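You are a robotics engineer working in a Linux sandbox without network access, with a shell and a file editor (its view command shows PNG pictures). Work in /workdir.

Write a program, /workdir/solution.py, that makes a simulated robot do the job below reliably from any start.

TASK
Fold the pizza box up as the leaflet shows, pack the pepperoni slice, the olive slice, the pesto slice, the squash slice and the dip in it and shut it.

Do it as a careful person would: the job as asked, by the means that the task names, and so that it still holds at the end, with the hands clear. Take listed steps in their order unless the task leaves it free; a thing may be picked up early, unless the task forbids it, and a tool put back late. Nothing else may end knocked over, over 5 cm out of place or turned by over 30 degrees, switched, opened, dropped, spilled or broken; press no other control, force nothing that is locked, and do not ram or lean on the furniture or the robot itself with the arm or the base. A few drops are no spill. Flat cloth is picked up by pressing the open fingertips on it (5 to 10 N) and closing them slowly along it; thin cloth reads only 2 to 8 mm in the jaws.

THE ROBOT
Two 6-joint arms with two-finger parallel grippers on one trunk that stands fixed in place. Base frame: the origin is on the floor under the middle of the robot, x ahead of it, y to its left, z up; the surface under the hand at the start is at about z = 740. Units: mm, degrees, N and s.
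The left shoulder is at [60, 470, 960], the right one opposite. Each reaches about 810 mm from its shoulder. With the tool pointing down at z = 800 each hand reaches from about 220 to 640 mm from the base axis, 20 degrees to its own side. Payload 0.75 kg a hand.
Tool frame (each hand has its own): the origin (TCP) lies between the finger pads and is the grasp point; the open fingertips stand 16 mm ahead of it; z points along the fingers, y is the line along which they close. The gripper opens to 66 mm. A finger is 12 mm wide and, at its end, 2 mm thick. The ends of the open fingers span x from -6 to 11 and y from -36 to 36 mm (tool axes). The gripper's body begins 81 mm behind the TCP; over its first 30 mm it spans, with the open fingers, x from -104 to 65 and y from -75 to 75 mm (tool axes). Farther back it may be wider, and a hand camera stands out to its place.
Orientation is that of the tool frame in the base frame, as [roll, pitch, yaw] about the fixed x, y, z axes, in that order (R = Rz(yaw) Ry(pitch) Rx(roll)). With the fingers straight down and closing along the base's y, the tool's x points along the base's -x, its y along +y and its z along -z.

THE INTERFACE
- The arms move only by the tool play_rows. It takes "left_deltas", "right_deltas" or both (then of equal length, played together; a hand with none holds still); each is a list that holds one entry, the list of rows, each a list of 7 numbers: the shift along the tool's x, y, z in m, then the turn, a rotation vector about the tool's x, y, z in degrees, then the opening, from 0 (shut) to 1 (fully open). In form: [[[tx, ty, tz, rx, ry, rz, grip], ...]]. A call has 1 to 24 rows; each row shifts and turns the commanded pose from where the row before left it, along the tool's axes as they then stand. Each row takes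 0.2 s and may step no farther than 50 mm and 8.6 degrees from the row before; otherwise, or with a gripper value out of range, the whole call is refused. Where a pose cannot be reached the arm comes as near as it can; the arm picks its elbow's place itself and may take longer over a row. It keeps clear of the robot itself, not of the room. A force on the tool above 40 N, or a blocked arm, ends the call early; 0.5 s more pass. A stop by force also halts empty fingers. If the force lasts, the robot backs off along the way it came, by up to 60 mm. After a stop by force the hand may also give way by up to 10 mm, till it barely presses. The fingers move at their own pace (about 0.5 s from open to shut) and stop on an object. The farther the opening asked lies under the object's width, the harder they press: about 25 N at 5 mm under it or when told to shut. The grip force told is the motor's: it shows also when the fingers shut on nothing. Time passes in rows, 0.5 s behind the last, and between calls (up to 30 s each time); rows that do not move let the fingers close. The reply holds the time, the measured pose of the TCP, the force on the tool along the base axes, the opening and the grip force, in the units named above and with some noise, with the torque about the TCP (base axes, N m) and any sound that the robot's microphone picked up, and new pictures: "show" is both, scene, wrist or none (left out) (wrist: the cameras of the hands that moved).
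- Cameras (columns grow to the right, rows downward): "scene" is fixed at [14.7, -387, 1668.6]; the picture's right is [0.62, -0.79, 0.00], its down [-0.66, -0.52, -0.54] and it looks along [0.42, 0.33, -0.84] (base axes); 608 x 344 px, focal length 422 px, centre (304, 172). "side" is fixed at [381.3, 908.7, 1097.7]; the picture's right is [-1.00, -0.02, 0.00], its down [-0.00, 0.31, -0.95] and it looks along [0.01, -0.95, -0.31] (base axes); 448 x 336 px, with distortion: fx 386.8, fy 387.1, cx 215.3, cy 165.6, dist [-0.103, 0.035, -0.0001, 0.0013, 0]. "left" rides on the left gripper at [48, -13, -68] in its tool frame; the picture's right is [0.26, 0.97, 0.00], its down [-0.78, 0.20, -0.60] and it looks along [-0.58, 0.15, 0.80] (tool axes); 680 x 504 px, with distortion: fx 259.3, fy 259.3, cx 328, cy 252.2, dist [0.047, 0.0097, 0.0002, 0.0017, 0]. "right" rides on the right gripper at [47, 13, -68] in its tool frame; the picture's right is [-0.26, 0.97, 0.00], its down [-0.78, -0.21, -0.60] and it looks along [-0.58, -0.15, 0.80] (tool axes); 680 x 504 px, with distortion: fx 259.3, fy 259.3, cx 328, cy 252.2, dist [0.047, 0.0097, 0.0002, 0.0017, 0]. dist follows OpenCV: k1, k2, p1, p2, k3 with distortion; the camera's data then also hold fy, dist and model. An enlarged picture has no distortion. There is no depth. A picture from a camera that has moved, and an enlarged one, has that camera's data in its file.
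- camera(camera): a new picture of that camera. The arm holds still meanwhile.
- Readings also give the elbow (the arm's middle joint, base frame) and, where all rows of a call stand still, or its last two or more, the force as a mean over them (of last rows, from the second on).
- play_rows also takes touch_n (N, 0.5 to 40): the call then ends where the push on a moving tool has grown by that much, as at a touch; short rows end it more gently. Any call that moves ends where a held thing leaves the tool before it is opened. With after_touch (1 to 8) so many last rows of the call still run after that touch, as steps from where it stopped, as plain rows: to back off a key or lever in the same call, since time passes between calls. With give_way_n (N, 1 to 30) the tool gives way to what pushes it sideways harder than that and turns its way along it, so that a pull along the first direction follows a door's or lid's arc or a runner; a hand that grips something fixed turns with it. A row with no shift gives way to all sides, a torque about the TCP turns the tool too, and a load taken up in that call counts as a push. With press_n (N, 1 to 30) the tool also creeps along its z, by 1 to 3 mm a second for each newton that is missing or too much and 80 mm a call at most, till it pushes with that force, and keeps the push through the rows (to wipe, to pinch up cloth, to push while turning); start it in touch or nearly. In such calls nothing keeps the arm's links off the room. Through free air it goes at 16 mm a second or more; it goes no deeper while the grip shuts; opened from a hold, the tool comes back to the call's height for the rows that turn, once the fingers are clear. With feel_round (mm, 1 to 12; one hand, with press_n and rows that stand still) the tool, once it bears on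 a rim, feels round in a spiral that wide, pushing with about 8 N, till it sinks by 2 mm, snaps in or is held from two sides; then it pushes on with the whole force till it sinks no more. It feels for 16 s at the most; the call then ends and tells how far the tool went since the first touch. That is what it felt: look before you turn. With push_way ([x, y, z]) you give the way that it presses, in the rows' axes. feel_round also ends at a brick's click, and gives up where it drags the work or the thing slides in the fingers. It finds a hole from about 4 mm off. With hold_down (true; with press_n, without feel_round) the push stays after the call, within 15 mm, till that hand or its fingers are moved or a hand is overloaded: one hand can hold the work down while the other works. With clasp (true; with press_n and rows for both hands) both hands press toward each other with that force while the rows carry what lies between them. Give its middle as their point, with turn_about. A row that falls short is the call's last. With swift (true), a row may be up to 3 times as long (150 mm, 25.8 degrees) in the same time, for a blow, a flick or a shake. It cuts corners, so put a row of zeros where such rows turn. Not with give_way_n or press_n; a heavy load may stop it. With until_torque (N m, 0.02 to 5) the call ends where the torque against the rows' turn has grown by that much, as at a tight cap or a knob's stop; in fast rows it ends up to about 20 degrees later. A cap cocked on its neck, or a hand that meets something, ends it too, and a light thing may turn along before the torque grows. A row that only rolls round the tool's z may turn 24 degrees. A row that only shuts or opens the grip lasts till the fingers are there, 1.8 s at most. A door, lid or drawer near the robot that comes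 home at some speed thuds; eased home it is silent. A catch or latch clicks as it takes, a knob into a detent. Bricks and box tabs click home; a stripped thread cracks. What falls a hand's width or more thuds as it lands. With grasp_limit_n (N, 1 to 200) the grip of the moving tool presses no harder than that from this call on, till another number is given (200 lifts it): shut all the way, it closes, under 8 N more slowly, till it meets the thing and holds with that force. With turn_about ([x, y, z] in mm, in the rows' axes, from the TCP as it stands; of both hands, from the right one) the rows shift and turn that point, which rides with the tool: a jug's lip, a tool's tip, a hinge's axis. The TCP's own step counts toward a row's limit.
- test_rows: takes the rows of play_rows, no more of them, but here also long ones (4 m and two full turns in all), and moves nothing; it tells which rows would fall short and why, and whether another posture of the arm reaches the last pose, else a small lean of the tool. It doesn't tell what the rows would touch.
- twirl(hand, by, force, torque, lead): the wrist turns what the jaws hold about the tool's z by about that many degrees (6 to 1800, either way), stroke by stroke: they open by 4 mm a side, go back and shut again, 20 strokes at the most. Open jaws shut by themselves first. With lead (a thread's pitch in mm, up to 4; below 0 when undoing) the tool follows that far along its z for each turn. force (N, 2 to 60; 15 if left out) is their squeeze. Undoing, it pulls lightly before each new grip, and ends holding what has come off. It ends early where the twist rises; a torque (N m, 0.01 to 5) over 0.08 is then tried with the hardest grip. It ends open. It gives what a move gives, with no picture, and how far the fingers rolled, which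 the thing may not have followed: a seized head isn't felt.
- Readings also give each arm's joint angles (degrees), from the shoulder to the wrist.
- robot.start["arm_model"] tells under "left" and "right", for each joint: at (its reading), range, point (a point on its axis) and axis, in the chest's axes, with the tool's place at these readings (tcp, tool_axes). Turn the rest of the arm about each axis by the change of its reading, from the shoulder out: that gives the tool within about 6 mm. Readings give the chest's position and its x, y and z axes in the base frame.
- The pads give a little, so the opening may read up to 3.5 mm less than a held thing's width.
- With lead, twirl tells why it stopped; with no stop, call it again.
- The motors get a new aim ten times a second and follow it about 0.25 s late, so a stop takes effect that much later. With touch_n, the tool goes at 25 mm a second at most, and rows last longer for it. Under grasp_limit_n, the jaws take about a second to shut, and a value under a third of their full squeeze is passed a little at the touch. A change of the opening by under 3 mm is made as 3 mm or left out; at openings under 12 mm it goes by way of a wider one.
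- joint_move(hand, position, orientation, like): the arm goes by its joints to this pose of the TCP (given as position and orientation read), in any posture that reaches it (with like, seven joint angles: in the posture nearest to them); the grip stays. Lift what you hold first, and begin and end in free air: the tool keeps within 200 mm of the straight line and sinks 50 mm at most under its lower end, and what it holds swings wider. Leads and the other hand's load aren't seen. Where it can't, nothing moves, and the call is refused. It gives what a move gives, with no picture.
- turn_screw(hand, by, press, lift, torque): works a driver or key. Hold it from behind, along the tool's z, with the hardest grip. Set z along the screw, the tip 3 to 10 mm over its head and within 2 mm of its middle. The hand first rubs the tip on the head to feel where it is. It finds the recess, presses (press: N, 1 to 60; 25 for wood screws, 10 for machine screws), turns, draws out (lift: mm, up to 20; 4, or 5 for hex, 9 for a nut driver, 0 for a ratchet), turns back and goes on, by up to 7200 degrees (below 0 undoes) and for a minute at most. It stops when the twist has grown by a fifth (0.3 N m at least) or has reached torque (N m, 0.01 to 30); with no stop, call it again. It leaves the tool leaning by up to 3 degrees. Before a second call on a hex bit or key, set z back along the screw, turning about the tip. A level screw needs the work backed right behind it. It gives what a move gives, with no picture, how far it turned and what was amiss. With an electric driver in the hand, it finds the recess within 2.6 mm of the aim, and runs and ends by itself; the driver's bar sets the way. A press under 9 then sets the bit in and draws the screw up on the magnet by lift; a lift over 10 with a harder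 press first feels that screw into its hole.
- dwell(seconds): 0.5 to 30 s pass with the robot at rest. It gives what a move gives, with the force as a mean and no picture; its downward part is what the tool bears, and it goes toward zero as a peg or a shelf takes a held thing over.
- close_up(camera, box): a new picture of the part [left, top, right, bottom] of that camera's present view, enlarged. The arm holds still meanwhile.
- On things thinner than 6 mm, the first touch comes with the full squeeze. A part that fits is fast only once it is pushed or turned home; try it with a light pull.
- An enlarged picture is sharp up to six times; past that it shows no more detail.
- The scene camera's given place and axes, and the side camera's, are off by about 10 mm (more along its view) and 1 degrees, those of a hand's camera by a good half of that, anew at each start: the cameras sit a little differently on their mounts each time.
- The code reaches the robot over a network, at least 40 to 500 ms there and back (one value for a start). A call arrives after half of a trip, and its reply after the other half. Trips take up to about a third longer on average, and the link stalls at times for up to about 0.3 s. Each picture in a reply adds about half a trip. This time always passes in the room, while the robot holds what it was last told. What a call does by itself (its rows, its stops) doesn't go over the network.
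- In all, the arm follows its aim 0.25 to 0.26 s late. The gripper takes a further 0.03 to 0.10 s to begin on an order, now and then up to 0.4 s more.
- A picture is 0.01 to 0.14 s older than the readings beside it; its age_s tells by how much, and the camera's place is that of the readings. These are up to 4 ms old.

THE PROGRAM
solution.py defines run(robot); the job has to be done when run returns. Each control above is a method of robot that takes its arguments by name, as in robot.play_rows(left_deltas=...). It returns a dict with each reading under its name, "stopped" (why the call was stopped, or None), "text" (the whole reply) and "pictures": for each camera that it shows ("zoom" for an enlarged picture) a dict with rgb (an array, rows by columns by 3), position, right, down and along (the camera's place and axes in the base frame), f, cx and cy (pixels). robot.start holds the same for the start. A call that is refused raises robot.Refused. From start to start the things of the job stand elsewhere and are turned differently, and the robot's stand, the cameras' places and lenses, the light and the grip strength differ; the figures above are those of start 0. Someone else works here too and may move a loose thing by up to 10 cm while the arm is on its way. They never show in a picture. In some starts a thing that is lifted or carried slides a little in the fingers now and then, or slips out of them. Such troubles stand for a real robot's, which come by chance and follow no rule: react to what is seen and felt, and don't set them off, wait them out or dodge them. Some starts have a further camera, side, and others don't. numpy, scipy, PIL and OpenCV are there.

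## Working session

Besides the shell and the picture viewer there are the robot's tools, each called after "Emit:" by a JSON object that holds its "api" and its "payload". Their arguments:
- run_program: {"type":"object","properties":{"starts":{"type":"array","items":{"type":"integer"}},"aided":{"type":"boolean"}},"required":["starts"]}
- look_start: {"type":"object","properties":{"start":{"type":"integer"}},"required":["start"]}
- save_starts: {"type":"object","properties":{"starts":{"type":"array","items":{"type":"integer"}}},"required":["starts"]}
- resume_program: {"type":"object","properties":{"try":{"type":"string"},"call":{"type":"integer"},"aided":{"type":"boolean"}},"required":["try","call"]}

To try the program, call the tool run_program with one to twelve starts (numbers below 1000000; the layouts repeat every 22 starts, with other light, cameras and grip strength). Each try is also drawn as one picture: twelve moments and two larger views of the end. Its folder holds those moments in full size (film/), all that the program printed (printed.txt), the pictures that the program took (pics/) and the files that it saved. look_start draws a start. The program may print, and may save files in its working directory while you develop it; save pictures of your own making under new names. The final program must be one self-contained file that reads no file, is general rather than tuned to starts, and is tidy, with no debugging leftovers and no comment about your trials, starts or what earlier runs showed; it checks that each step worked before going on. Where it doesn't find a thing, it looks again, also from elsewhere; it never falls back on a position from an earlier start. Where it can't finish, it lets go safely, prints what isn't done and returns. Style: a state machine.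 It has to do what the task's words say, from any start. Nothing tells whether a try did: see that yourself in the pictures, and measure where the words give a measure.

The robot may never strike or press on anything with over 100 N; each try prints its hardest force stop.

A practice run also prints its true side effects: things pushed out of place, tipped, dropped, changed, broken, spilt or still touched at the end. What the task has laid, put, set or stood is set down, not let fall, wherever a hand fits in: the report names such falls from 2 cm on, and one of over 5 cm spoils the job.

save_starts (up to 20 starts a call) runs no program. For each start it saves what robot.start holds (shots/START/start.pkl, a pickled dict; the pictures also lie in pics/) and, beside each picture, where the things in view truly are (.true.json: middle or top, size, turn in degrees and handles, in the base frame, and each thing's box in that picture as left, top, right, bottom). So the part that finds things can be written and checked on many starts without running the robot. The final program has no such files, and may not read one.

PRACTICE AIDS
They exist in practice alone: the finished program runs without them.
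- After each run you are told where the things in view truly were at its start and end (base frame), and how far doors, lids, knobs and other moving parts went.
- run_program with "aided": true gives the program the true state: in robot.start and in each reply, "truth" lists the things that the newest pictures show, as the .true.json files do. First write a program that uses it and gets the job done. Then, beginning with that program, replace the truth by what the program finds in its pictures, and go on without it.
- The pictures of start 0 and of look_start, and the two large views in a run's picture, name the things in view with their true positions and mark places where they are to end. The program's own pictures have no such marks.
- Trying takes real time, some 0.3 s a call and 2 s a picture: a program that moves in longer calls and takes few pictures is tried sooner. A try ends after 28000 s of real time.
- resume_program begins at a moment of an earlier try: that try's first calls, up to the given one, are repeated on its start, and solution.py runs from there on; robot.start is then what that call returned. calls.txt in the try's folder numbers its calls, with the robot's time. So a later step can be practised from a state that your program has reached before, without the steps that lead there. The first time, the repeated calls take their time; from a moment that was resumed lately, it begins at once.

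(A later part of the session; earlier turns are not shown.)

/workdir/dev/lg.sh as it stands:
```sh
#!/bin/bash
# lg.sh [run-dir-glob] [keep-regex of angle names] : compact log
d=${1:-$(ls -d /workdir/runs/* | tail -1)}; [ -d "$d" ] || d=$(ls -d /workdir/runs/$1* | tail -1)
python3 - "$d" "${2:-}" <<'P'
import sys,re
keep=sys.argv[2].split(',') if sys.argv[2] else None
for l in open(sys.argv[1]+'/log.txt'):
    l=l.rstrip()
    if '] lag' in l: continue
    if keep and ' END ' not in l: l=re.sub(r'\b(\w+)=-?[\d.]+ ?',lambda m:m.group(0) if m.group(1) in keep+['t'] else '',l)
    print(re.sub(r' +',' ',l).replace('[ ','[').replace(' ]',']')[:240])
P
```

Emit:
{"api": "run_program", "payload": {"starts": [25,32,28,31,33,34,35,37], "aided": true}}

```text
start 25: the program ran to its end; ended at 1049 s after 524 calls; force stops 0; side effects: pesto slice was let fall 4 cm into its place; picture: runs/061_start25/film.png
truly, at the start (base frame, mm): pizza box middle [412.0, 37.0, 741.0], turned 38.0 degrees; pepperoni slice middle [337.0, -290.0, 759.0], turned -86.0 degrees; pizza box inside top [411.0, 38.0, 742.0], turned 38.0 degrees; olive slice middle [347.0, -379.0, 759.0], turned -85.0 degrees; pesto slice middle [445.0, -279.0, 759.0], turned -81.0 degrees; squash slice middle [454.0, -368.0, 759.0], turned -85.0 degrees; dip middle [551.0, -313.0, 760.0], turned -84.0 degrees; pizza box left side middle [321.0, -36.0, 741.0], turned to 0.0 degrees (shut 90.0, open 0.0); pizza box left back ear middle [246.0, 59.0, 741.0], turned to 0.0 degrees (shut 90.0, open 0.0); serving board middle [446.0, -324.0, 745.0], turned -84.0 degrees; pizza box left front ear middle [397.0, -131.0, 741.0], turned to -0.0 degrees (shut 90.0, open 0.0); pizza box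 back wall middle [337.0, 132.0, 741.0], turned to -0.0 degrees (shut 90.0, open 0.0); pizza box front wall middle [487.0, -58.0, 741.0], turned to -0.0 degrees (shut 90.0, open 0.0); pizza box left lid wing middle [178.0, 159.0, 741.0], turned to 0.0 degrees (shut 90.0, open 0.0); pizza box wall top middle [505.0, -80.0, 741.0], turned to -0.0 degrees (shut 90.0, open 0.0); pizza box inner wall middle [522.0, -102.0, 741.0], turned to -0.0 degrees (shut 90.0, open 0.0)
truly, at the end (base frame, mm): pizza box middle [402.0, -81.0, 741.0], turned 1.0 degrees; pepperoni slice middle [362.0, -21.0, 751.0], turned -91.0 degrees; pizza box inside top [402.0, -80.0, 742.0], turned 1.0 degrees; olive slice middle [360.0, -133.0, 751.0], turned -90.0 degrees; pesto slice middle [434.0, -21.0, 751.0], turned -91.0 degrees; squash slice middle [444.0, -131.0, 751.0], turned -85.0 degrees; dip middle [403.0, -77.0, 753.0], turned -173.0 degrees; serving board middle [446.0, -324.0, 745.0], turned -84.0 degrees; pizza box wall top middle [403.0, -174.0, 792.0], turned to 92.6 degrees (shut 90.0, open 0.0); pizza box left front ear middle [341.0, -175.0, 767.0], turned to 89.6 degrees (shut 90.0, open 0.0); pizza box front wall middle [403.0, -177.0, 767.0], turned to 89.5 degrees (shut 90.0, open 0.0); pizza box inner wall middle [403.0, -171.0, 767.0], turned to 86.6 degrees (shut 90.0, open 0.0); pizza box lid flap middle [403.0, -167.0, 764.0], turned to 85.5 degrees (shut 90.0, open 0.0); pizza box right front ear middle [465.0, -173.0, 767.0], turned to 89.6 degrees (shut 90.0, open 0.0); pizza box left side middle [310.0, -83.0, 767.0], turned to 89.8 degrees (shut 90.0, open 0.0); pizza box left lid wing middle [314.0, -80.0, 768.0], turned to 88.0 degrees (shut 90.0, open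 0.0)
truly, parts that move: pizza box left side turns from 90 (shut) to 0 (open) degrees: 0 at the start, 0 to 137.2 on the way, 89.8 at the end; pizza box left back ear turns from 90 (shut) to 0 (open) degrees: 0 at the start, -2.9 to 169.3 on the way, 89.5 at the end; pizza box left front ear turns from 90 (shut) to 0 (open) degrees: -0 at the start, -2.9 to 166.8 on the way, 89.6 at the end; pizza box back wall turns from 90 (shut) to 0 (open) degrees: -0 at the start, -1.1 to 87.7 on the way, 87.7 at the end; pizza box front wall turns from 90 (shut) to 0 (open) degrees: -0 at the start, -0.1 to 90.6 on the way, 89.5 at the end; pizza box left lid wing turns from 90 (shut) to 0 (open) degrees: 0 at the start, 0 to 172 on the way, 88 at the end; pizza box wall top turns from 90 (shut) to 0 (open) degrees: -0 at the start, -0.2 to 92.6 on the way, 92.6 at the end; pizza box inner wall turns from 90 (shut) to 0 (open) degrees: -0 at the start, -0 to 110 on the way, 86.6 at the end
pack the pesto slice: a move was cut short: stopped in row 12 (right hand): the held thing left the to
calls 524 ns=89.8 nbe=89.5 nfe=89.6 bw=87.7 fw=89.5 ng=88 wt=92.6 iw=86.6 lid=94.3 fbe=86 fg=90.2 fs=89.3 lf=85.5 ffe=89.6

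start 32: the program ran to its end; ended at 1031 s after 519 calls; force stops 0; side effects: none; picture: runs/061_start32/film.png
truly, at the start (base frame, mm): pizza box middle [381.0, 26.0, 741.0], turned 26.0 degrees; pepperoni slice middle [275.0, -267.0, 759.0], turned -90.0 degrees; pizza box inside top [380.0, 28.0, 742.0], turned 26.0 degrees; olive slice middle [278.0, -357.0, 759.0], turned -89.0 degrees; pesto slice middle [382.0, -263.0, 759.0], turned -85.0 degrees; squash slice middle [386.0, -353.0, 759.0], turned -89.0 degrees; dip middle [486.0, -304.0, 760.0], turned -88.0 degrees; pizza box left side middle [277.0, -26.0, 741.0], turned to 0.0 degrees (shut 90.0, open 0.0); pizza box left front ear middle [331.0, -135.0, 741.0], turned to -0.0 degrees (shut 90.0, open 0.0); pizza box left back ear middle [223.0, 82.0, 741.0], turned to 0.0 degrees (shut 90.0, open 0.0); pizza box front wall middle [435.0, -82.0, 741.0], turned to -0.0 degrees (shut 90.0, open 0.0); pizza box back wall middle [327.0, 135.0, 741.0], turned to -0.0 degrees (shut 90.0, open 0.0); pizza box wall top middle [448.0, -107.0, 741.0], turned to -0.0 degrees (shut 90.0, open 0.0); pizza box inner wall middle [460.0, -132.0, 741.0], turned to -0.0 degrees (shut 90.0, open 0.0); pizza box right side middle [485.0, 78.0, 741.0], turned to 0.0 degrees (shut 90.0, open 0.0); pizza box right front ear middle [540.0, -31.0, 741.0], turned to -0.0 degrees (shut 90.0, open 0.0)
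truly, at the end (base frame, mm): pizza box middle [398.0, -79.0, 741.0], turned 2.0 degrees; pepperoni slice middle [351.0, -24.0, 751.0], turned -86.0 degrees; pizza box inside top [398.0, -78.0, 742.0], turned 2.0 degrees; olive slice middle [361.0, -133.0, 751.0], turned -87.0 degrees; pesto slice middle [437.0, -19.0, 751.0], turned -93.0 degrees; squash slice middle [443.0, -129.0, 751.0], turned -83.0 degrees; dip middle [399.0, -78.0, 753.0], turned -175.0 degrees; serving board middle [381.0, -308.0, 745.0], turned -88.0 degrees; pizza box wall top middle [402.0, -172.0, 792.0], turned to 91.1 degrees (shut 90.0, open 0.0); pizza box left front ear middle [340.0, -174.0, 767.0], turned to 89.6 degrees (shut 90.0, open 0.0); pizza box front wall middle [402.0, -175.0, 767.0], turned to 89.4 degrees (shut 90.0, open 0.0); pizza box inner wall middle [402.0, -169.0, 767.0], turned to 88.1 degrees (shut 90.0, open 0.0); pizza box lid flap middle [401.0, -165.0, 766.0], turned to 86.1 degrees (shut 90.0, open 0.0); pizza box right front ear middle [464.0, -170.0, 767.0], turned to 89.6 degrees (shut 90.0, open 0.0); pizza box left side middle [307.0, -83.0, 767.0], turned to 89.6 degrees (shut 90.0, open 0.0); pizza box left lid wing middle [311.0, -79.0, 769.0], turned to 88.8 degrees (shut 90.0, open 0.0)
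truly, parts that move: pizza box left side turns from 90 (shut) to 0 (open) degrees: 0 at the start, 0 to 139 on the way, 89.6 at the end; pizza box left front ear turns from 90 (shut) to 0 (open) degrees: -0 at the start, -6.4 to 168.1 on the way, 89.6 at the end; pizza box left back ear turns from 90 (shut) to 0 (open) degrees: 0 at the start, -6.4 to 168.4 on the way, 89.5 at the end; pizza box front wall turns from 90 (shut) to 0 (open) degrees: -0 at the start, -0.1 to 90.9 on the way, 89.4 at the end; pizza box back wall turns from 90 (shut) to 0 (open) degrees: -0 at the start, -1.1 to 87.6 on the way, 87.6 at the end; pizza box wall top turns from 90 (shut) to 0 (open) degrees: -0 at the start, -0.1 to 91.8 on the way, 91.1 at the end; pizza box inner wall turns from 90 (shut) to 0 (open) degrees: -0 at the start, -0 to 110 on the way, 88.1 at the end; pizza box right side turns from 90 (shut) to 0 (open) degrees: 0 at the start, 0 to 135.7 on the way, 89.5 at the end
calls 519 ns=89.6 nfe=89.6 nbe=89.5 fw=89.4 bw=87.6 wt=91.1 iw=88.1 fs=89.5 ffe=89.6 fbe=86.2 lid=93.7 fg=89.5 ng=88.8 lf=86.1

start 28: the program ran to its end; ended at 1182 s after 526 calls; force stops 0; side effects: none; picture: runs/061_start28/film.png
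truly, at the start (base frame, mm): pizza box middle [366.0, 38.0, 741.0], turned 2.0 degrees; pepperoni slice middle [312.0, -312.0, 759.0], turned -89.0 degrees; pizza box inside top [366.0, 39.0, 742.0], turned 2.0 degrees; olive slice middle [317.0, -402.0, 759.0], turned -88.0 degrees; pesto slice middle [419.0, -306.0, 759.0], turned -84.0 degrees; squash slice middle [425.0, -396.0, 759.0], turned -88.0 degrees; dip middle [524.0, -345.0, 760.0], turned -87.0 degrees; pizza box left front ear middle [254.0, -88.0, 741.0], turned to -0.0 degrees (shut 90.0, open 0.0); pizza box left side middle [249.0, 34.0, 741.0], turned to 0.0 degrees (shut 90.0, open 0.0); pizza box front wall middle [370.0, -83.0, 741.0], turned to -0.0 degrees (shut 90.0, open 0.0); pizza box wall top middle [371.0, -111.0, 741.0], turned to -0.0 degrees (shut 90.0, open 0.0); pizza box inner wall middle [372.0, -139.0, 741.0], turned to 0.0 degrees (shut 90.0, open 0.0); pizza box left back ear middle [246.0, 154.0, 741.0], turned to 0.0 degrees (shut 90.0, open 0.0); pizza box right front ear middle [486.0, -80.0, 741.0], turned to -0.0 degrees (shut 90.0, open 0.0); pizza box back wall middle [362.0, 159.0, 741.0], turned to -0.0 degrees (shut 90.0, open 0.0); pizza box right side middle [482.0, 42.0, 741.0], turned to 0.0 degrees (shut 90.0, open 0.0)
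truly, at the end (base frame, mm): pizza box middle [406.0, -77.0, 741.0], turned 2.0 degrees; pepperoni slice middle [363.0, -20.0, 751.0], turned -88.0 degrees; pizza box inside top [406.0, -75.0, 742.0], turned 2.0 degrees; olive slice middle [369.0, -131.0, 751.0], turned -87.0 degrees; pesto slice middle [443.0, -17.0, 751.0], turned -90.0 degrees; squash slice middle [449.0, -127.0, 751.0], turned -86.0 degrees; dip middle [407.0, -75.0, 753.0], turned -175.0 degrees; serving board middle [419.0, -351.0, 745.0], turned -87.0 degrees; pizza box wall top middle [409.0, -170.0, 792.0], turned to 91.3 degrees (shut 90.0, open 0.0); pizza box left front ear middle [347.0, -172.0, 767.0], turned to 89.6 degrees (shut 90.0, open 0.0); pizza box front wall middle [409.0, -173.0, 767.0], turned to 89.4 degrees (shut 90.0, open 0.0); pizza box inner wall middle [409.0, -167.0, 767.0], turned to 87.9 degrees (shut 90.0, open 0.0); pizza box lid flap middle [409.0, -163.0, 764.0], turned to 85.5 degrees (shut 90.0, open 0.0); pizza box right front ear middle [472.0, -168.0, 767.0], turned to 89.6 degrees (shut 90.0, open 0.0); pizza box left side middle [315.0, -80.0, 767.0], turned to 89.5 degrees (shut 90.0, open 0.0); pizza box lid middle [406.0, -71.0, 789.0], turned to 94.3 degrees (shut 90.0, open 0.0)
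truly, parts that move: pizza box left front ear turns from 90 (shut) to 0 (open) degrees: -0 at the start, -5.6 to 165.8 on the way, 89.6 at the end; pizza box left side turns from 90 (shut) to 0 (open) degrees: 0 at the start, 0 to 138.6 on the way, 89.5 at the end; pizza box front wall turns from 90 (shut) to 0 (open) degrees: -0 at the start, -0.1 to 90.6 on the way, 89.4 at the end; pizza box wall top turns from 90 (shut) to 0 (open) degrees: -0 at the start, -0.1 to 91.5 on the way, 91.3 at the end; pizza box inner wall turns from 90 (shut) to 0 (open) degrees: 0 at the start, 0 to 109.4 on the way, 87.9 at the end; pizza box left back ear turns from 90 (shut) to 0 (open) degrees: 0 at the start, -5.5 to 166.4 on the way, 89.5 at the end; pizza box right front ear turns from 90 (shut) to 0 (open) degrees: -0 at the start, -3.7 to 167.2 on the way, 89.6 at the end; pizza box back wall turns from 90 (shut) to 0 (open) degrees: -0 at the start, -1.2 to 87.7 on the way, 87.7 at the end
calls 526 nfe=89.6 ns=89.5 fw=89.4 wt=91.3 iw=87.9 nbe=89.5 ffe=89.6 bw=87.7 fs=89.5 fbe=89.3 lid=94.3 ng=89.8 fg=90.5 lf=85.5

start 31: the program ran to its end; ended at 1202 s after 589 calls; force stops 1, the hardest at 40 N; side effects: none; picture: runs/061_start31/film.png
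truly, at the start (base frame, mm): pizza box middle [372.0, -7.0, 741.0], turned 20.0 degrees; pepperoni slice middle [276.0, -283.0, 759.0], turned -88.0 degrees; pizza box inside top [371.0, -5.0, 742.0], turned 20.0 degrees; olive slice middle [284.0, -373.0, 759.0], turned -86.0 degrees; pesto slice middle [384.0, -274.0, 759.0], turned -83.0 degrees; squash slice middle [391.0, -364.0, 759.0], turned -87.0 degrees; dip middle [489.0, -311.0, 760.0], turned -85.0 degrees; pizza box left side middle [262.0, -47.0, 741.0], turned to 0.0 degrees (shut 90.0, open 0.0); pizza box left back ear middle [221.0, 66.0, 741.0], turned to 0.0 degrees (shut 90.0, open 0.0); pizza box back wall middle [330.0, 107.0, 741.0], turned to -0.0 degrees (shut 90.0, open 0.0); pizza box left front ear middle [305.0, -162.0, 741.0], turned to -0.0 degrees (shut 90.0, open 0.0); pizza box front wall middle [414.0, -120.0, 741.0], turned to -0.0 degrees (shut 90.0, open 0.0); pizza box right side middle [481.0, 34.0, 741.0], turned to 0.0 degrees (shut 90.0, open 0.0); pizza box wall top middle [423.0, -147.0, 741.0], turned to -0.0 degrees (shut 90.0, open 0.0); pizza box right back ear middle [439.0, 147.0, 741.0], turned to 0.0 degrees (shut 90.0, open 0.0); pizza box left lid wing middle [187.0, 182.0, 741.0], turned to 0.0 degrees (shut 90.0, open 0.0)
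truly, at the end (base frame, mm): pizza box middle [407.0, -83.0, 741.0], turned 1.0 degrees; pepperoni slice middle [367.0, -23.0, 751.0], turned -88.0 degrees; pizza box inside top [407.0, -81.0, 742.0], turned 1.0 degrees; olive slice middle [365.0, -132.0, 751.0], turned -91.0 degrees; pesto slice middle [447.0, -24.0, 751.0], turned -93.0 degrees; squash slice middle [448.0, -132.0, 751.0], turned -85.0 degrees; dip middle [407.0, -78.0, 753.0], turned -173.0 degrees; serving board middle [385.0, -319.0, 745.0], turned -85.0 degrees; pizza box wall top middle [408.0, -176.0, 792.0], turned to 91.4 degrees (shut 90.0, open 0.0); pizza box left front ear middle [346.0, -176.0, 767.0], turned to 89.6 degrees (shut 90.0, open 0.0); pizza box front wall middle [408.0, -179.0, 767.0], turned to 89.5 degrees (shut 90.0, open 0.0); pizza box inner wall middle [408.0, -172.0, 767.0], turned to 87.8 degrees (shut 90.0, open 0.0); pizza box lid flap middle [408.0, -169.0, 764.0], turned to 85.7 degrees (shut 90.0, open 0.0); pizza box right front ear middle [470.0, -175.0, 767.0], turned to 89.6 degrees (shut 90.0, open 0.0); pizza box left side middle [315.0, -84.0, 767.0], turned to 89.5 degrees (shut 90.0, open 0.0); pizza box left lid wing middle [319.0, -80.0, 768.0], turned to 88.9 degrees (shut 90.0, open 0.0)
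truly, parts that move: pizza box left side turns from 90 (shut) to 0 (open) degrees: 0 at the start, 0 to 139 on the way, 89.5 at the end; pizza box left back ear turns from 90 (shut) to 0 (open) degrees: 0 at the start, -6.5 to 168.8 on the way, 89.7 at the end; pizza box back wall turns from 90 (shut) to 0 (open) degrees: -0 at the start, -0.9 to 87.9 on the way, 87.9 at the end; pizza box left front ear turns from 90 (shut) to 0 (open) degrees: -0 at the start, -6.5 to 168 on the way, 89.6 at the end; pizza box front wall turns from 90 (shut) to 0 (open) degrees: -0 at the start, -0.1 to 91.9 on the way, 89.5 at the end; pizza box right side turns from 90 (shut) to 0 (open) degrees: 0 at the start, 0 to 135.9 on the way, 89.5 at the end; pizza box wall top turns from 90 (shut) to 0 (open) degrees: -0 at the start, -0.1 to 91.4 on the way, 91.4 at the end; pizza box right back ear turns from 90 (shut) to 0 (open) degrees: 0 at the start, -0.8 to 167.7 on the way, 87.3 at the end
pack the olive slice: the olive slice has been moved
make room for the dip: a move was cut short: stopped in row 7 (right hand): the force on the tool passe
calls 589 ns=89.5 nbe=89.7 bw=87.9 nfe=89.6 fw=89.5 fs=89.5 wt=91.4 fbe=87.3 ng=88.9 iw=87.8 lid=94.1 fg=89.9 lf=85.7 ffe=89.6

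start 33: the program ran to its end; ended at 1032 s after 472 calls; force stops 0; side effects: none; picture: runs/061_start33/film.png
truly, at the start (base frame, mm): pizza box middle [389.0, 58.0, 741.0], turned -22.0 degrees; pepperoni slice middle [299.0, -259.0, 759.0], turned -93.0 degrees; pizza box inside top [390.0, 59.0, 742.0], turned -22.0 degrees; olive slice middle [297.0, -349.0, 759.0], turned -92.0 degrees; pesto slice middle [407.0, -261.0, 759.0], turned -88.0 degrees; squash slice middle [405.0, -351.0, 759.0], turned -93.0 degrees; dip middle [508.0, -308.0, 760.0], turned -91.0 degrees; pizza box left front ear middle [235.0, -11.0, 741.0], turned to -0.0 degrees (shut 90.0, open 0.0); pizza box front wall middle [343.0, -54.0, 741.0], turned to -0.0 degrees (shut 90.0, open 0.0); pizza box wall top middle [333.0, -80.0, 741.0], turned to -0.0 degrees (shut 90.0, open 0.0); pizza box inner wall middle [322.0, -106.0, 741.0], turned to 0.0 degrees (shut 90.0, open 0.0); pizza box left side middle [281.0, 102.0, 741.0], turned to 0.0 degrees (shut 90.0, open 0.0); pizza box right front ear middle [451.0, -99.0, 741.0], turned to -0.0 degrees (shut 90.0, open 0.0); pizza box right side middle [497.0, 14.0, 741.0], turned to 0.0 degrees (shut 90.0, open 0.0); serving board middle [403.0, -306.0, 745.0], turned -91.0 degrees; pizza box left back ear middle [327.0, 214.0, 741.0], turned to 0.0 degrees (shut 90.0, open 0.0)
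truly, at the end (base frame, mm): pizza box middle [393.0, -75.0, 741.0], turned 2.0 degrees; pepperoni slice middle [299.0, -259.0, 759.0], turned -93.0 degrees; pizza box inside top [393.0, -73.0, 742.0], turned 2.0 degrees; olive slice middle [297.0, -349.0, 759.0], turned -92.0 degrees; pesto slice middle [407.0, -261.0, 759.0], turned -88.0 degrees; squash slice middle [405.0, -351.0, 759.0], turned -93.0 degrees; dip middle [508.0, -308.0, 760.0], turned -91.0 degrees; pizza box wall top middle [396.0, -168.0, 792.0], turned to 88.5 degrees (shut 90.0, open 0.0); pizza box inner wall middle [396.0, -165.0, 767.0], turned to 90.7 degrees (shut 90.0, open 0.0); pizza box front wall middle [396.0, -171.0, 767.0], turned to 89.4 degrees (shut 90.0, open 0.0); pizza box right front ear middle [459.0, -166.0, 767.0], turned to 89.6 degrees (shut 90.0, open 0.0); pizza box left front ear middle [334.0, -170.0, 767.0], turned to 89.6 degrees (shut 90.0, open 0.0); pizza box right side middle [485.0, -72.0, 767.0], turned to 89.1 degrees (shut 90.0, open 0.0); pizza box left side middle [302.0, -78.0, 767.0], turned to 89.1 degrees (shut 90.0, open 0.0); pizza box right back ear middle [454.0, 23.0, 767.0], turned to 83.3 degrees (shut 90.0, open 0.0); pizza box left back ear middle [326.0, 21.0, 767.0], turned to 79.2 degrees (shut 90.0, open 0.0)
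truly, parts that move: pizza box left front ear turns from 90 (shut) to 0 (open) degrees: -0 at the start, -1.8 to 168.3 on the way, 89.6 at the end; pizza box front wall turns from 90 (shut) to 0 (open) degrees: -0 at the start, -0.1 to 91 on the way, 89.4 at the end; pizza box wall top turns from 90 (shut) to 0 (open) degrees: -0 at the start, -0.1 to 91.8 on the way, 88.5 at the end; pizza box inner wall turns from 90 (shut) to 0 (open) degrees: 0 at the start, -0.1 to 110.1 on the way, 90.7 at the end; pizza box left side turns from 90 (shut) to 0 (open) degrees: 0 at the start, 0 to 136.5 on the way, 89.1 at the end; pizza box right front ear turns from 90 (shut) to 0 (open) degrees: -0 at the start, -3.5 to 165.1 on the way, 89.6 at the end; pizza box right side turns from 90 (shut) to 0 (open) degrees: 0 at the start, 0 to 137.5 on the way, 89.1 at the end; pizza box left back ear turns from 90 (shut) to 0 (open) degrees: 0 at the start, -1.8 to 155.9 on the way, 79.2 at the end
raise the front wall: a move was cut short: stopped in row 4 (right hand): the held thing left the too
FAILED raise the back wall
calls 472 nfe=89.6 fw=89.4 wt=88.5 iw=90.7 ns=89.1 ffe=89.6 fs=89.1 nbe=79.2 bw=1.2 ng=89.5 lid=84 fg=90.2 fbe=83.3 lf=71

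start 34: the program ran to its end; ended at 320 s after 140 calls; force stops 0; side effects: none; picture: runs/061_start34/film.png
truly, at the start (base frame, mm): pizza box middle [348.0, 50.0, 741.0], turned 12.0 degrees; pepperoni slice middle [290.0, -301.0, 759.0], turned -97.0 degrees; pizza box inside top [347.0, 51.0, 742.0], turned 12.0 degrees; olive slice middle [283.0, -390.0, 759.0], turned -96.0 degrees; pesto slice middle [397.0, -309.0, 759.0], turned -92.0 degrees; squash slice middle [390.0, -399.0, 759.0], turned -96.0 degrees; dip middle [496.0, -362.0, 760.0], turned -95.0 degrees; pizza box left front ear middle [258.0, -93.0, 741.0], turned to -0.0 degrees (shut 90.0, open 0.0); pizza box left side middle [233.0, 27.0, 741.0], turned to 0.0 degrees (shut 90.0, open 0.0); pizza box front wall middle [372.0, -69.0, 741.0], turned to -0.0 degrees (shut 90.0, open 0.0); pizza box wall top middle [378.0, -96.0, 741.0], turned to -0.0 degrees (shut 90.0, open 0.0); pizza box inner wall middle [383.0, -123.0, 741.0], turned to -0.0 degrees (shut 90.0, open 0.0); serving board middle [391.0, -354.0, 745.0], turned -95.0 degrees; pizza box right front ear middle [486.0, -46.0, 741.0], turned to -0.0 degrees (shut 90.0, open 0.0); pizza box left back ear middle [210.0, 145.0, 741.0], turned to 0.0 degrees (shut 90.0, open 0.0); pizza box right side middle [462.0, 73.0, 741.0], turned to 0.0 degrees (shut 90.0, open 0.0)
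truly, at the end (base frame, mm): pizza box middle [348.0, 50.0, 741.0], turned 12.0 degrees; pepperoni slice middle [290.0, -301.0, 759.0], turned -97.0 degrees; pizza box inside top [347.0, 51.0, 742.0], turned 12.0 degrees; olive slice middle [283.0, -390.0, 759.0], turned -96.0 degrees; pesto slice middle [397.0, -309.0, 759.0], turned -92.0 degrees; squash slice middle [390.0, -399.0, 759.0], turned -96.0 degrees; dip middle [496.0, -362.0, 760.0], turned -95.0 degrees; serving board middle [391.0, -354.0, 745.0], turned -95.0 degrees; pizza box inner wall middle [383.0, -123.0, 741.0], turned to -0.0 degrees (shut 90.0, open 0.0); pizza box left side middle [233.0, 27.0, 741.0], turned to 0.0 degrees (shut 90.0, open 0.0); pizza box wall top middle [378.0, -96.0, 741.0], turned to -0.0 degrees (shut 90.0, open 0.0); pizza box left front ear middle [258.0, -93.0, 741.0], turned to -0.0 degrees (shut 90.0, open 0.0); pizza box front wall middle [372.0, -69.0, 741.0], turned to -0.0 degrees (shut 90.0, open 0.0); pizza box back wall middle [323.0, 169.0, 741.0], turned to -0.0 degrees (shut 90.0, open 0.0); pizza box left back ear middle [210.0, 145.0, 741.0], turned to 0.0 degrees (shut 90.0, open 0.0); pizza box right side middle [462.0, 73.0, 741.0], turned to 0.0 degrees (shut 90.0, open 0.0)
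truly, parts that move: pizza box left front ear turns from 90 (shut) to 0 (open) degrees: -0 at the start, -0 to -0 on the way, -0 at the end; pizza box left side turns from 90 (shut) to 0 (open) degrees: 0 at the start, 0 to 0 on the way, 0 at the end; pizza box front wall turns from 90 (shut) to 0 (open) degrees: -0 at the start, -0 to -0 on the way, -0 at the end; pizza box wall top turns from 90 (shut) to 0 (open) degrees: -0 at the start, -0 to -0 on the way, -0 at the end; pizza box inner wall turns from 90 (shut) to 0 (open) degrees: -0 at the start, -0 to -0 on the way, -0 at the end; pizza box right front ear turns from 90 (shut) to 0 (open) degrees: -0 at the start, -0 to -0 on the way, -0 at the end; pizza box left back ear turns from 90 (shut) to 0 (open) degrees: 0 at the start, 0 to 0 on the way, 0 at the end; pizza box right side turns from 90 (shut) to 0 (open) degrees: 0 at the start, 0 to 0 on the way, 0 at the end
survey the blank: the box is not where it was
survey the blank: the box is not where it was
survey the blank: the box is not where it was
survey the blank: the box is not where it was
FAILED survey the blank
calls 140

start 35: the program ran to its end; ended at 1118 s after 519 calls; force stops 0; side effects: none; picture: runs/061_start35/film.png
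truly, at the start (base frame, mm): pizza box middle [410.0, 12.0, 741.0], turned 11.0 degrees; pepperoni slice middle [334.0, -261.0, 759.0], turned -103.0 degrees; pizza box inside top [410.0, 14.0, 742.0], turned 11.0 degrees; olive slice middle [318.0, -350.0, 759.0], turned -101.0 degrees; pesto slice middle [441.0, -281.0, 759.0], turned -98.0 degrees; squash slice middle [424.0, -369.0, 759.0], turned -102.0 degrees; dip middle [533.0, -343.0, 760.0], turned -100.0 degrees; pizza box left side middle [296.0, -9.0, 741.0], turned to 0.0 degrees (shut 90.0, open 0.0); pizza box left back ear middle [274.0, 109.0, 741.0], turned to 0.0 degrees (shut 90.0, open 0.0); pizza box left front ear middle [319.0, -129.0, 741.0], turned to -0.0 degrees (shut 90.0, open 0.0); pizza box back wall middle [388.0, 131.0, 741.0], turned to -0.0 degrees (shut 90.0, open 0.0); pizza box front wall middle [433.0, -107.0, 741.0], turned to -0.0 degrees (shut 90.0, open 0.0); serving board middle [429.0, -324.0, 745.0], turned -100.0 degrees; pizza box wall top middle [438.0, -134.0, 741.0], turned to -0.0 degrees (shut 90.0, open 0.0); pizza box inner wall middle [443.0, -161.0, 741.0], turned to 0.0 degrees (shut 90.0, open 0.0); pizza box left lid wing middle [260.0, 229.0, 741.0], turned to 0.0 degrees (shut 90.0, open 0.0)
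truly, at the end (base frame, mm): pizza box middle [400.0, -81.0, 741.0], turned 2.0 degrees; pepperoni slice middle [361.0, -22.0, 751.0], turned -87.0 degrees; pizza box inside top [400.0, -80.0, 742.0], turned 2.0 degrees; olive slice middle [363.0, -135.0, 751.0], turned -88.0 degrees; pesto slice middle [440.0, -22.0, 751.0], turned -91.0 degrees; squash slice middle [447.0, -132.0, 751.0], turned -84.0 degrees; dip middle [401.0, -84.0, 753.0], turned 171.0 degrees; serving board middle [429.0, -324.0, 745.0], turned -100.0 degrees; pizza box wall top middle [403.0, -174.0, 792.0], turned to 91.3 degrees (shut 90.0, open 0.0); pizza box left front ear middle [341.0, -176.0, 767.0], turned to 89.6 degrees (shut 90.0, open 0.0); pizza box front wall middle [403.0, -177.0, 767.0], turned to 89.5 degrees (shut 90.0, open 0.0); pizza box lid flap middle [403.0, -167.0, 772.0], turned to 87.6 degrees (shut 90.0, open 0.0); pizza box inner wall middle [403.0, -171.0, 767.0], turned to 87.9 degrees (shut 90.0, open 0.0); pizza box right front ear middle [465.0, -172.0, 767.0], turned to 89.6 degrees (shut 90.0, open 0.0); pizza box left lid wing middle [312.0, -82.0, 772.0], turned to 88.7 degrees (shut 90.0, open 0.0); pizza box lid middle [400.0, -75.0, 792.0], turned to 92.0 degrees (shut 90.0, open 0.0)
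truly, parts that move: pizza box left side turns from 90 (shut) to 0 (open) degrees: 0 at the start, 0 to 136.4 on the way, 89.5 at the end; pizza box left back ear turns from 90 (shut) to 0 (open) degrees: 0 at the start, -1.7 to 169.1 on the way, 89.4 at the end; pizza box left front ear turns from 90 (shut) to 0 (open) degrees: -0 at the start, -1.7 to 164.2 on the way, 89.6 at the end; pizza box back wall turns from 90 (shut) to 0 (open) degrees: -0 at the start, -1.1 to 27.3 on the way, 26.9 at the end; pizza box front wall turns from 90 (shut) to 0 (open) degrees: -0 at the start, -0.1 to 91 on the way, 89.5 at the end; pizza box wall top turns from 90 (shut) to 0 (open) degrees: -0 at the start, -0.1 to 91.3 on the way, 91.3 at the end; pizza box inner wall turns from 90 (shut) to 0 (open) degrees: 0 at the start, 0 to 109.5 on the way, 87.9 at the end; pizza box left lid wing turns from 90 (shut) to 0 (open) degrees: 0 at the start, 0 to 172 on the way, 88.7 at the end
pack the pesto slice: the pesto slice has been moved
calls 519 ns=89.5 nbe=89.4 nfe=89.6 bw=26.9 fw=89.5 wt=91.3 iw=87.9 ng=88.7 lid=92 fbe=87.8 fg=90.3 fs=89.4 lf=87.6 ffe=89.6

start 37: the program ran to its end; ended at 1109 s after 515 calls; force stops 0; side effects: none; picture: runs/061_start37/film.png
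truly, at the start (base frame, mm): pizza box middle [402.0, 45.0, 741.0], turned -10.0 degrees; pepperoni slice middle [393.0, -254.0, 759.0], turned -106.0 degrees; pizza box inside top [403.0, 46.0, 742.0], turned -10.0 degrees; olive slice middle [371.0, -342.0, 759.0], turned -105.0 degrees; pesto slice middle [498.0, -280.0, 759.0], turned -101.0 degrees; squash slice middle [476.0, -368.0, 759.0], turned -105.0 degrees; dip middle [586.0, -348.0, 760.0], turned -104.0 degrees; serving board middle [484.0, -323.0, 745.0], turned -104.0 degrees; pizza box left side middle [287.0, 65.0, 741.0], turned to 0.0 degrees (shut 90.0, open 0.0); pizza box front wall middle [381.0, -75.0, 741.0], turned to -0.0 degrees (shut 90.0, open 0.0); pizza box left front ear middle [267.0, -55.0, 741.0], turned to -0.0 degrees (shut 90.0, open 0.0); pizza box wall top middle [376.0, -102.0, 741.0], turned to -0.0 degrees (shut 90.0, open 0.0); pizza box inner wall middle [372.0, -129.0, 741.0], turned to 0.0 degrees (shut 90.0, open 0.0); pizza box right side middle [517.0, 24.0, 741.0], turned to 0.0 degrees (shut 90.0, open 0.0); pizza box back wall middle [423.0, 164.0, 741.0], turned to -0.0 degrees (shut 90.0, open 0.0); pizza box right front ear middle [496.0, -96.0, 741.0], turned to -0.0 degrees (shut 90.0, open 0.0)
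truly, at the end (base frame, mm): pizza box middle [400.0, -79.0, 741.0], turned 4.0 degrees; pepperoni slice middle [358.0, -22.0, 751.0], turned -88.0 degrees; pizza box inside top [400.0, -78.0, 742.0], turned 4.0 degrees; olive slice middle [362.0, -134.0, 751.0], turned -87.0 degrees; pesto slice middle [435.0, -18.0, 751.0], turned -88.0 degrees; squash slice middle [446.0, -130.0, 751.0], turned -78.0 degrees; dip middle [400.0, -80.0, 753.0], turned 170.0 degrees; pizza box wall top middle [407.0, -172.0, 792.0], turned to 93.0 degrees (shut 90.0, open 0.0); pizza box left front ear middle [345.0, -176.0, 766.0], turned to 89.6 degrees (shut 90.0, open 0.0); pizza box front wall middle [407.0, -175.0, 767.0], turned to 89.5 degrees (shut 90.0, open 0.0); pizza box lid flap middle [406.0, -165.0, 775.0], turned to 88.3 degrees (shut 90.0, open 0.0); serving board middle [484.0, -323.0, 745.0], turned -104.0 degrees; pizza box inner wall middle [406.0, -169.0, 767.0], turned to 86.2 degrees (shut 90.0, open 0.0); pizza box right front ear middle [469.0, -167.0, 767.0], turned to 89.6 degrees (shut 90.0, open 0.0); pizza box left lid wing middle [312.0, -83.0, 774.0], turned to 89.7 degrees (shut 90.0, open 0.0); pizza box left side middle [309.0, -86.0, 767.0], turned to 90.2 degrees (shut 90.0, open 0.0)
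truly, parts that move: pizza box left side turns from 90 (shut) to 0 (open) degrees: 0 at the start, 0 to 142.6 on the way, 90.2 at the end; pizza box front wall turns from 90 (shut) to 0 (open) degrees: -0 at the start, -0.1 to 91 on the way, 89.5 at the end; pizza box left front ear turns from 90 (shut) to 0 (open) degrees: -0 at the start, -13.9 to 166.6 on the way, 89.6 at the end; pizza box wall top turns from 90 (shut) to 0 (open) degrees: -0 at the start, -0.1 to 93 on the way, 93 at the end; pizza box inner wall turns from 90 (shut) to 0 (open) degrees: 0 at the start, 0 to 110.1 on the way, 86.2 at the end; pizza box right side turns from 90 (shut) to 0 (open) degrees: 0 at the start, 0 to 135.9 on the way, 89.4 at the end; pizza box back wall turns from 90 (shut) to 0 (open) degrees: -0 at the start, -1.1 to 26.8 on the way, 26.3 at the end; pizza box right front ear turns from 90 (shut) to 0 (open) degrees: -0 at the start, -0.9 to 168.8 on the way, 89.6 at the end
calls 515 ns=90.2 fw=89.5 nfe=89.6 wt=93 iw=86.2 fs=89.4 bw=26.3 ffe=89.6 nbe=89.5 ng=89.7 lid=91.2 fbe=86 fg=90.5 lf=88.3
```

```bash
cd /workdir; python3 dev/sm.py 61; dev/lg.sh runs/061_start34 x | head -14; sed -n 24,80p src/e_cal.py; ls runs/061_start34/pics | head -20 | grep png | tr '\n' ' '
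```

```text
start25 surv:32 find:3 ns:40s2 fs:43o2s1 fbe:15 nbe:12 ffe:16 nfe:12 fw:21 iwi:45 nw:34s1 fw:35s1 lf:26 bw:19 find:3 pep:20 oli:21 pes!:15 pes:21 squ:20 make:21r2 dip:20 shut:30
start28 surv:32 find:3 ns:35s1 fs:44o2s1 fbe:15 nbe:12 ffe:16 nfe:12 fw:20 iwi:44 nw:44p2s1 fw:47p2s1 lf:34s1 bw:19 find:3 pep:20 oli:19 pes:18 squ:21 make:22r2 dip:18 shut:28
start31 surv:32 find:3 ns:36s1 fs:47p2s1 fbe:23s1 nbe:12 ffe:16 nfe:12 fw:23 iwi:45 nw:71p3.5s1 fw:35s1 lf:33s1 bw:19 find:3 pep:17 oli!:9 oli:27 pes:23 squ:17 make!:7 make:28r2 dip:21 shut:30
start32 surv:32 find:3 ns:51p1.5s2 fs:38s1 fbe:15 nbe:12 ffe:16 nfe:12 fw:21 iwi:45 nw:45p1.5s1 fw:35s1 lf:24 bw:19 find:3 pep:17 oli:21 pes:21 squ:19 make:22r2 dip:18 shut:30
start33 surv:32 find:3 ns:53p2s2 fs:55p2o2s1 fbe:15 nbe:12 ffe:22s1 nfe:12 fw!:9 fw:20 iwi:45 nw:34s1 fw:49p2s1 lf:34s1 bw!:20 bw!:19 bw!:19 bw!:19
start34 surv!:32 surv!:36 surv!:36 surv!:36
   low surv@32:4/252 surv@68:6/230 surv@104:3/263 surv@140:4/234
start35 surv:32 find:3 ns:36s1 fs:36s1 fbe:15 nbe:12 ffe:16 nfe:12 fw:22 iwi:45 nw:40s2 fw:37s1 lf:26 bw:19 find:3 pep:18 oli:18 pes!:9 pes:29 squ:20 make:22r2 dip:19 shut:30
start37 surv:32 find:3 ns:42o2s1 fs:37s1 fbe:15 nbe:12 ffe:16 nfe:12 fw:21 iwi:45 nw:46p2s1 fw:36s1 lf:27 bw:19 find:3 pep:17 oli:21 pes:18 squ:21 make:22r2 dip:21 shut:29
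[0] STATE survey the blank t=0
[30] [0, np.int64(6)] [0. 0. -0. 0. 0. 0.] [-2.5 -0.2 0.3 3.7 0.5 -2.8]
[32] see l 4 252 [358.9 38.8] 13.4 | T ([348.0, 50.0], 12.0, 0)
[32] TROUBLE [('survey', 1337)] Trouble('the box is not where it was')
[32] END survey the blank False ([348.0, 50.0], 12.0, 0)
[32] STATE survey the blank t=74
[66] [0, np.int64(6)] [0. 0. 0. 0. 0. 0.] [-2.1 -0.2 0.3 3.7 0.5 -2.9]
[68] see l 6 230 [355.4 40.6] 14.8 | T ([348.0, 50.0], 12.0, 0)
[68] TROUBLE [('survey', 1337)] Trouble('the box is not where it was')
[68] END survey the blank False ([348.0, 50.0], 12.0, 0)
[68] STATE survey the blank t=155
[102] [0, np.int64(6)] [0. 0. 0. 0. 0. 0.] [-2.5 -0.3 0.4 3.7 0.4 -2.8]
[104] see l 3 263 [361.4 39.4] 10.7 | T ([348.0, 50.0], 12.0, 0)
[104] TROUBLE [('survey', 1337)] Trouble('the box is not where it was')
        self.mounts[arm] = fit_mount([p for a, _, p, _ in self.views if a is arm], arm.given_mount)
        self.match(self.views[-1], 4.0)
        self.solve()

    def match(self, view, doubt):
        arm, joints, picture, _ = view
        picture.frame = arm.chain(joints + arm.offsets)[0] @ arm.mount
        starts = [(self.place, guess) for guess in np.vstack([np.zeros(3), np.eye(3) * doubt, -np.eye(3) * doubt])]
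        fit = best_fit(fit_box(picture, place, {}, (4, 15), reaches=(30, 20, 12, 8, 4, 3, 3), guess=guess)
                       for place, guess in starts + [(search_blank(picture), ())])
        view[3] = None
        if fit and len(fit.agree) > max(40, len(fit.expected) / 2):
            noise = np.linalg.inv(fit.information)[:6, :6] + np.diag(np.square([0.12] * 3 + [0.6] * 3))
            view[3] = fit.seen.inverse @ picture.frame, np.linalg.cholesky(np.linalg.inv(noise)).T

    def unpack(self, x):
        own = {arm: x[3 + 12 * k:15 + 12 * k] for k, arm in enumerate(self.arms)}
        return own, corrected(self.rough, [0, 0, *x[:3], 0])

    def misfits(self, x):
        """How far each view lies from the model, in units of its own noise."""
        own, place = self.unpack(x)
        rows = []
        for arm, joints, _, (in_box, weight) in (view for view in self.views if view[3]):
            camera = arm.chain(joints + own[arm][:6])[0] @ corrected(arm.given_mount, own[arm][6:])
            found = place @ in_box
            rows.append(weight @ np.concatenate([turn_of(camera.axes @ found.axes.T), camera.origin - found.origin]))
        return np.reshape(rows, (-1, 6))

    def solve(self):
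        def residual(x, trust):
            terms = [x[:3] / [3, 20, 20], (self.misfits(x) * trust[:, None]).ravel()]
            for arm, y in self.unpack(x)[0].items():
                terms += [y[:6] / 2.5, np.linalg.cholesky(self.mounts[arm][1]).T @ (y[6:] - self.mounts[arm][0])]
            return np.concatenate(terms)

        for tolerance in (30, 6, 2, 2):
            trust = 1 / np.sqrt(1 + np.mean(self.misfits(self.x)**2, 1) / tolerance**2)
            self.x = least_squares(residual, self.x, args=(trust,), method="lm", max_nfev=80).x
        own, self.place = self.unpack(self.x)
        for arm, y in own.items():
            arm.offsets, arm.mount = y[:6], corrected(arm.given_mount, y[6:])
            arm.goal = arm.way_at(arm.wanted, arm.goal.jaw)

    def finish(self):
        """Match all views anew; returns how many of each arm's views agree with the result."""
        for view in self.views:
            self.match(view, 1.0)
        self.solve()
        good = np.mean(self.misfits(self.x)**2, 1) < 6
        owners = [view[0] for view in self.views if view[3]]
        return {arm: sum(ok for ok, owner in zip(good, owners) if owner is arm) for arm in self.arms}


000_left.png 000_right.png 000_scene.png 000_side.png 001_scene.png 004_left.png 007_left.png 009_left.png 012_left.png 014_left.png 
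```

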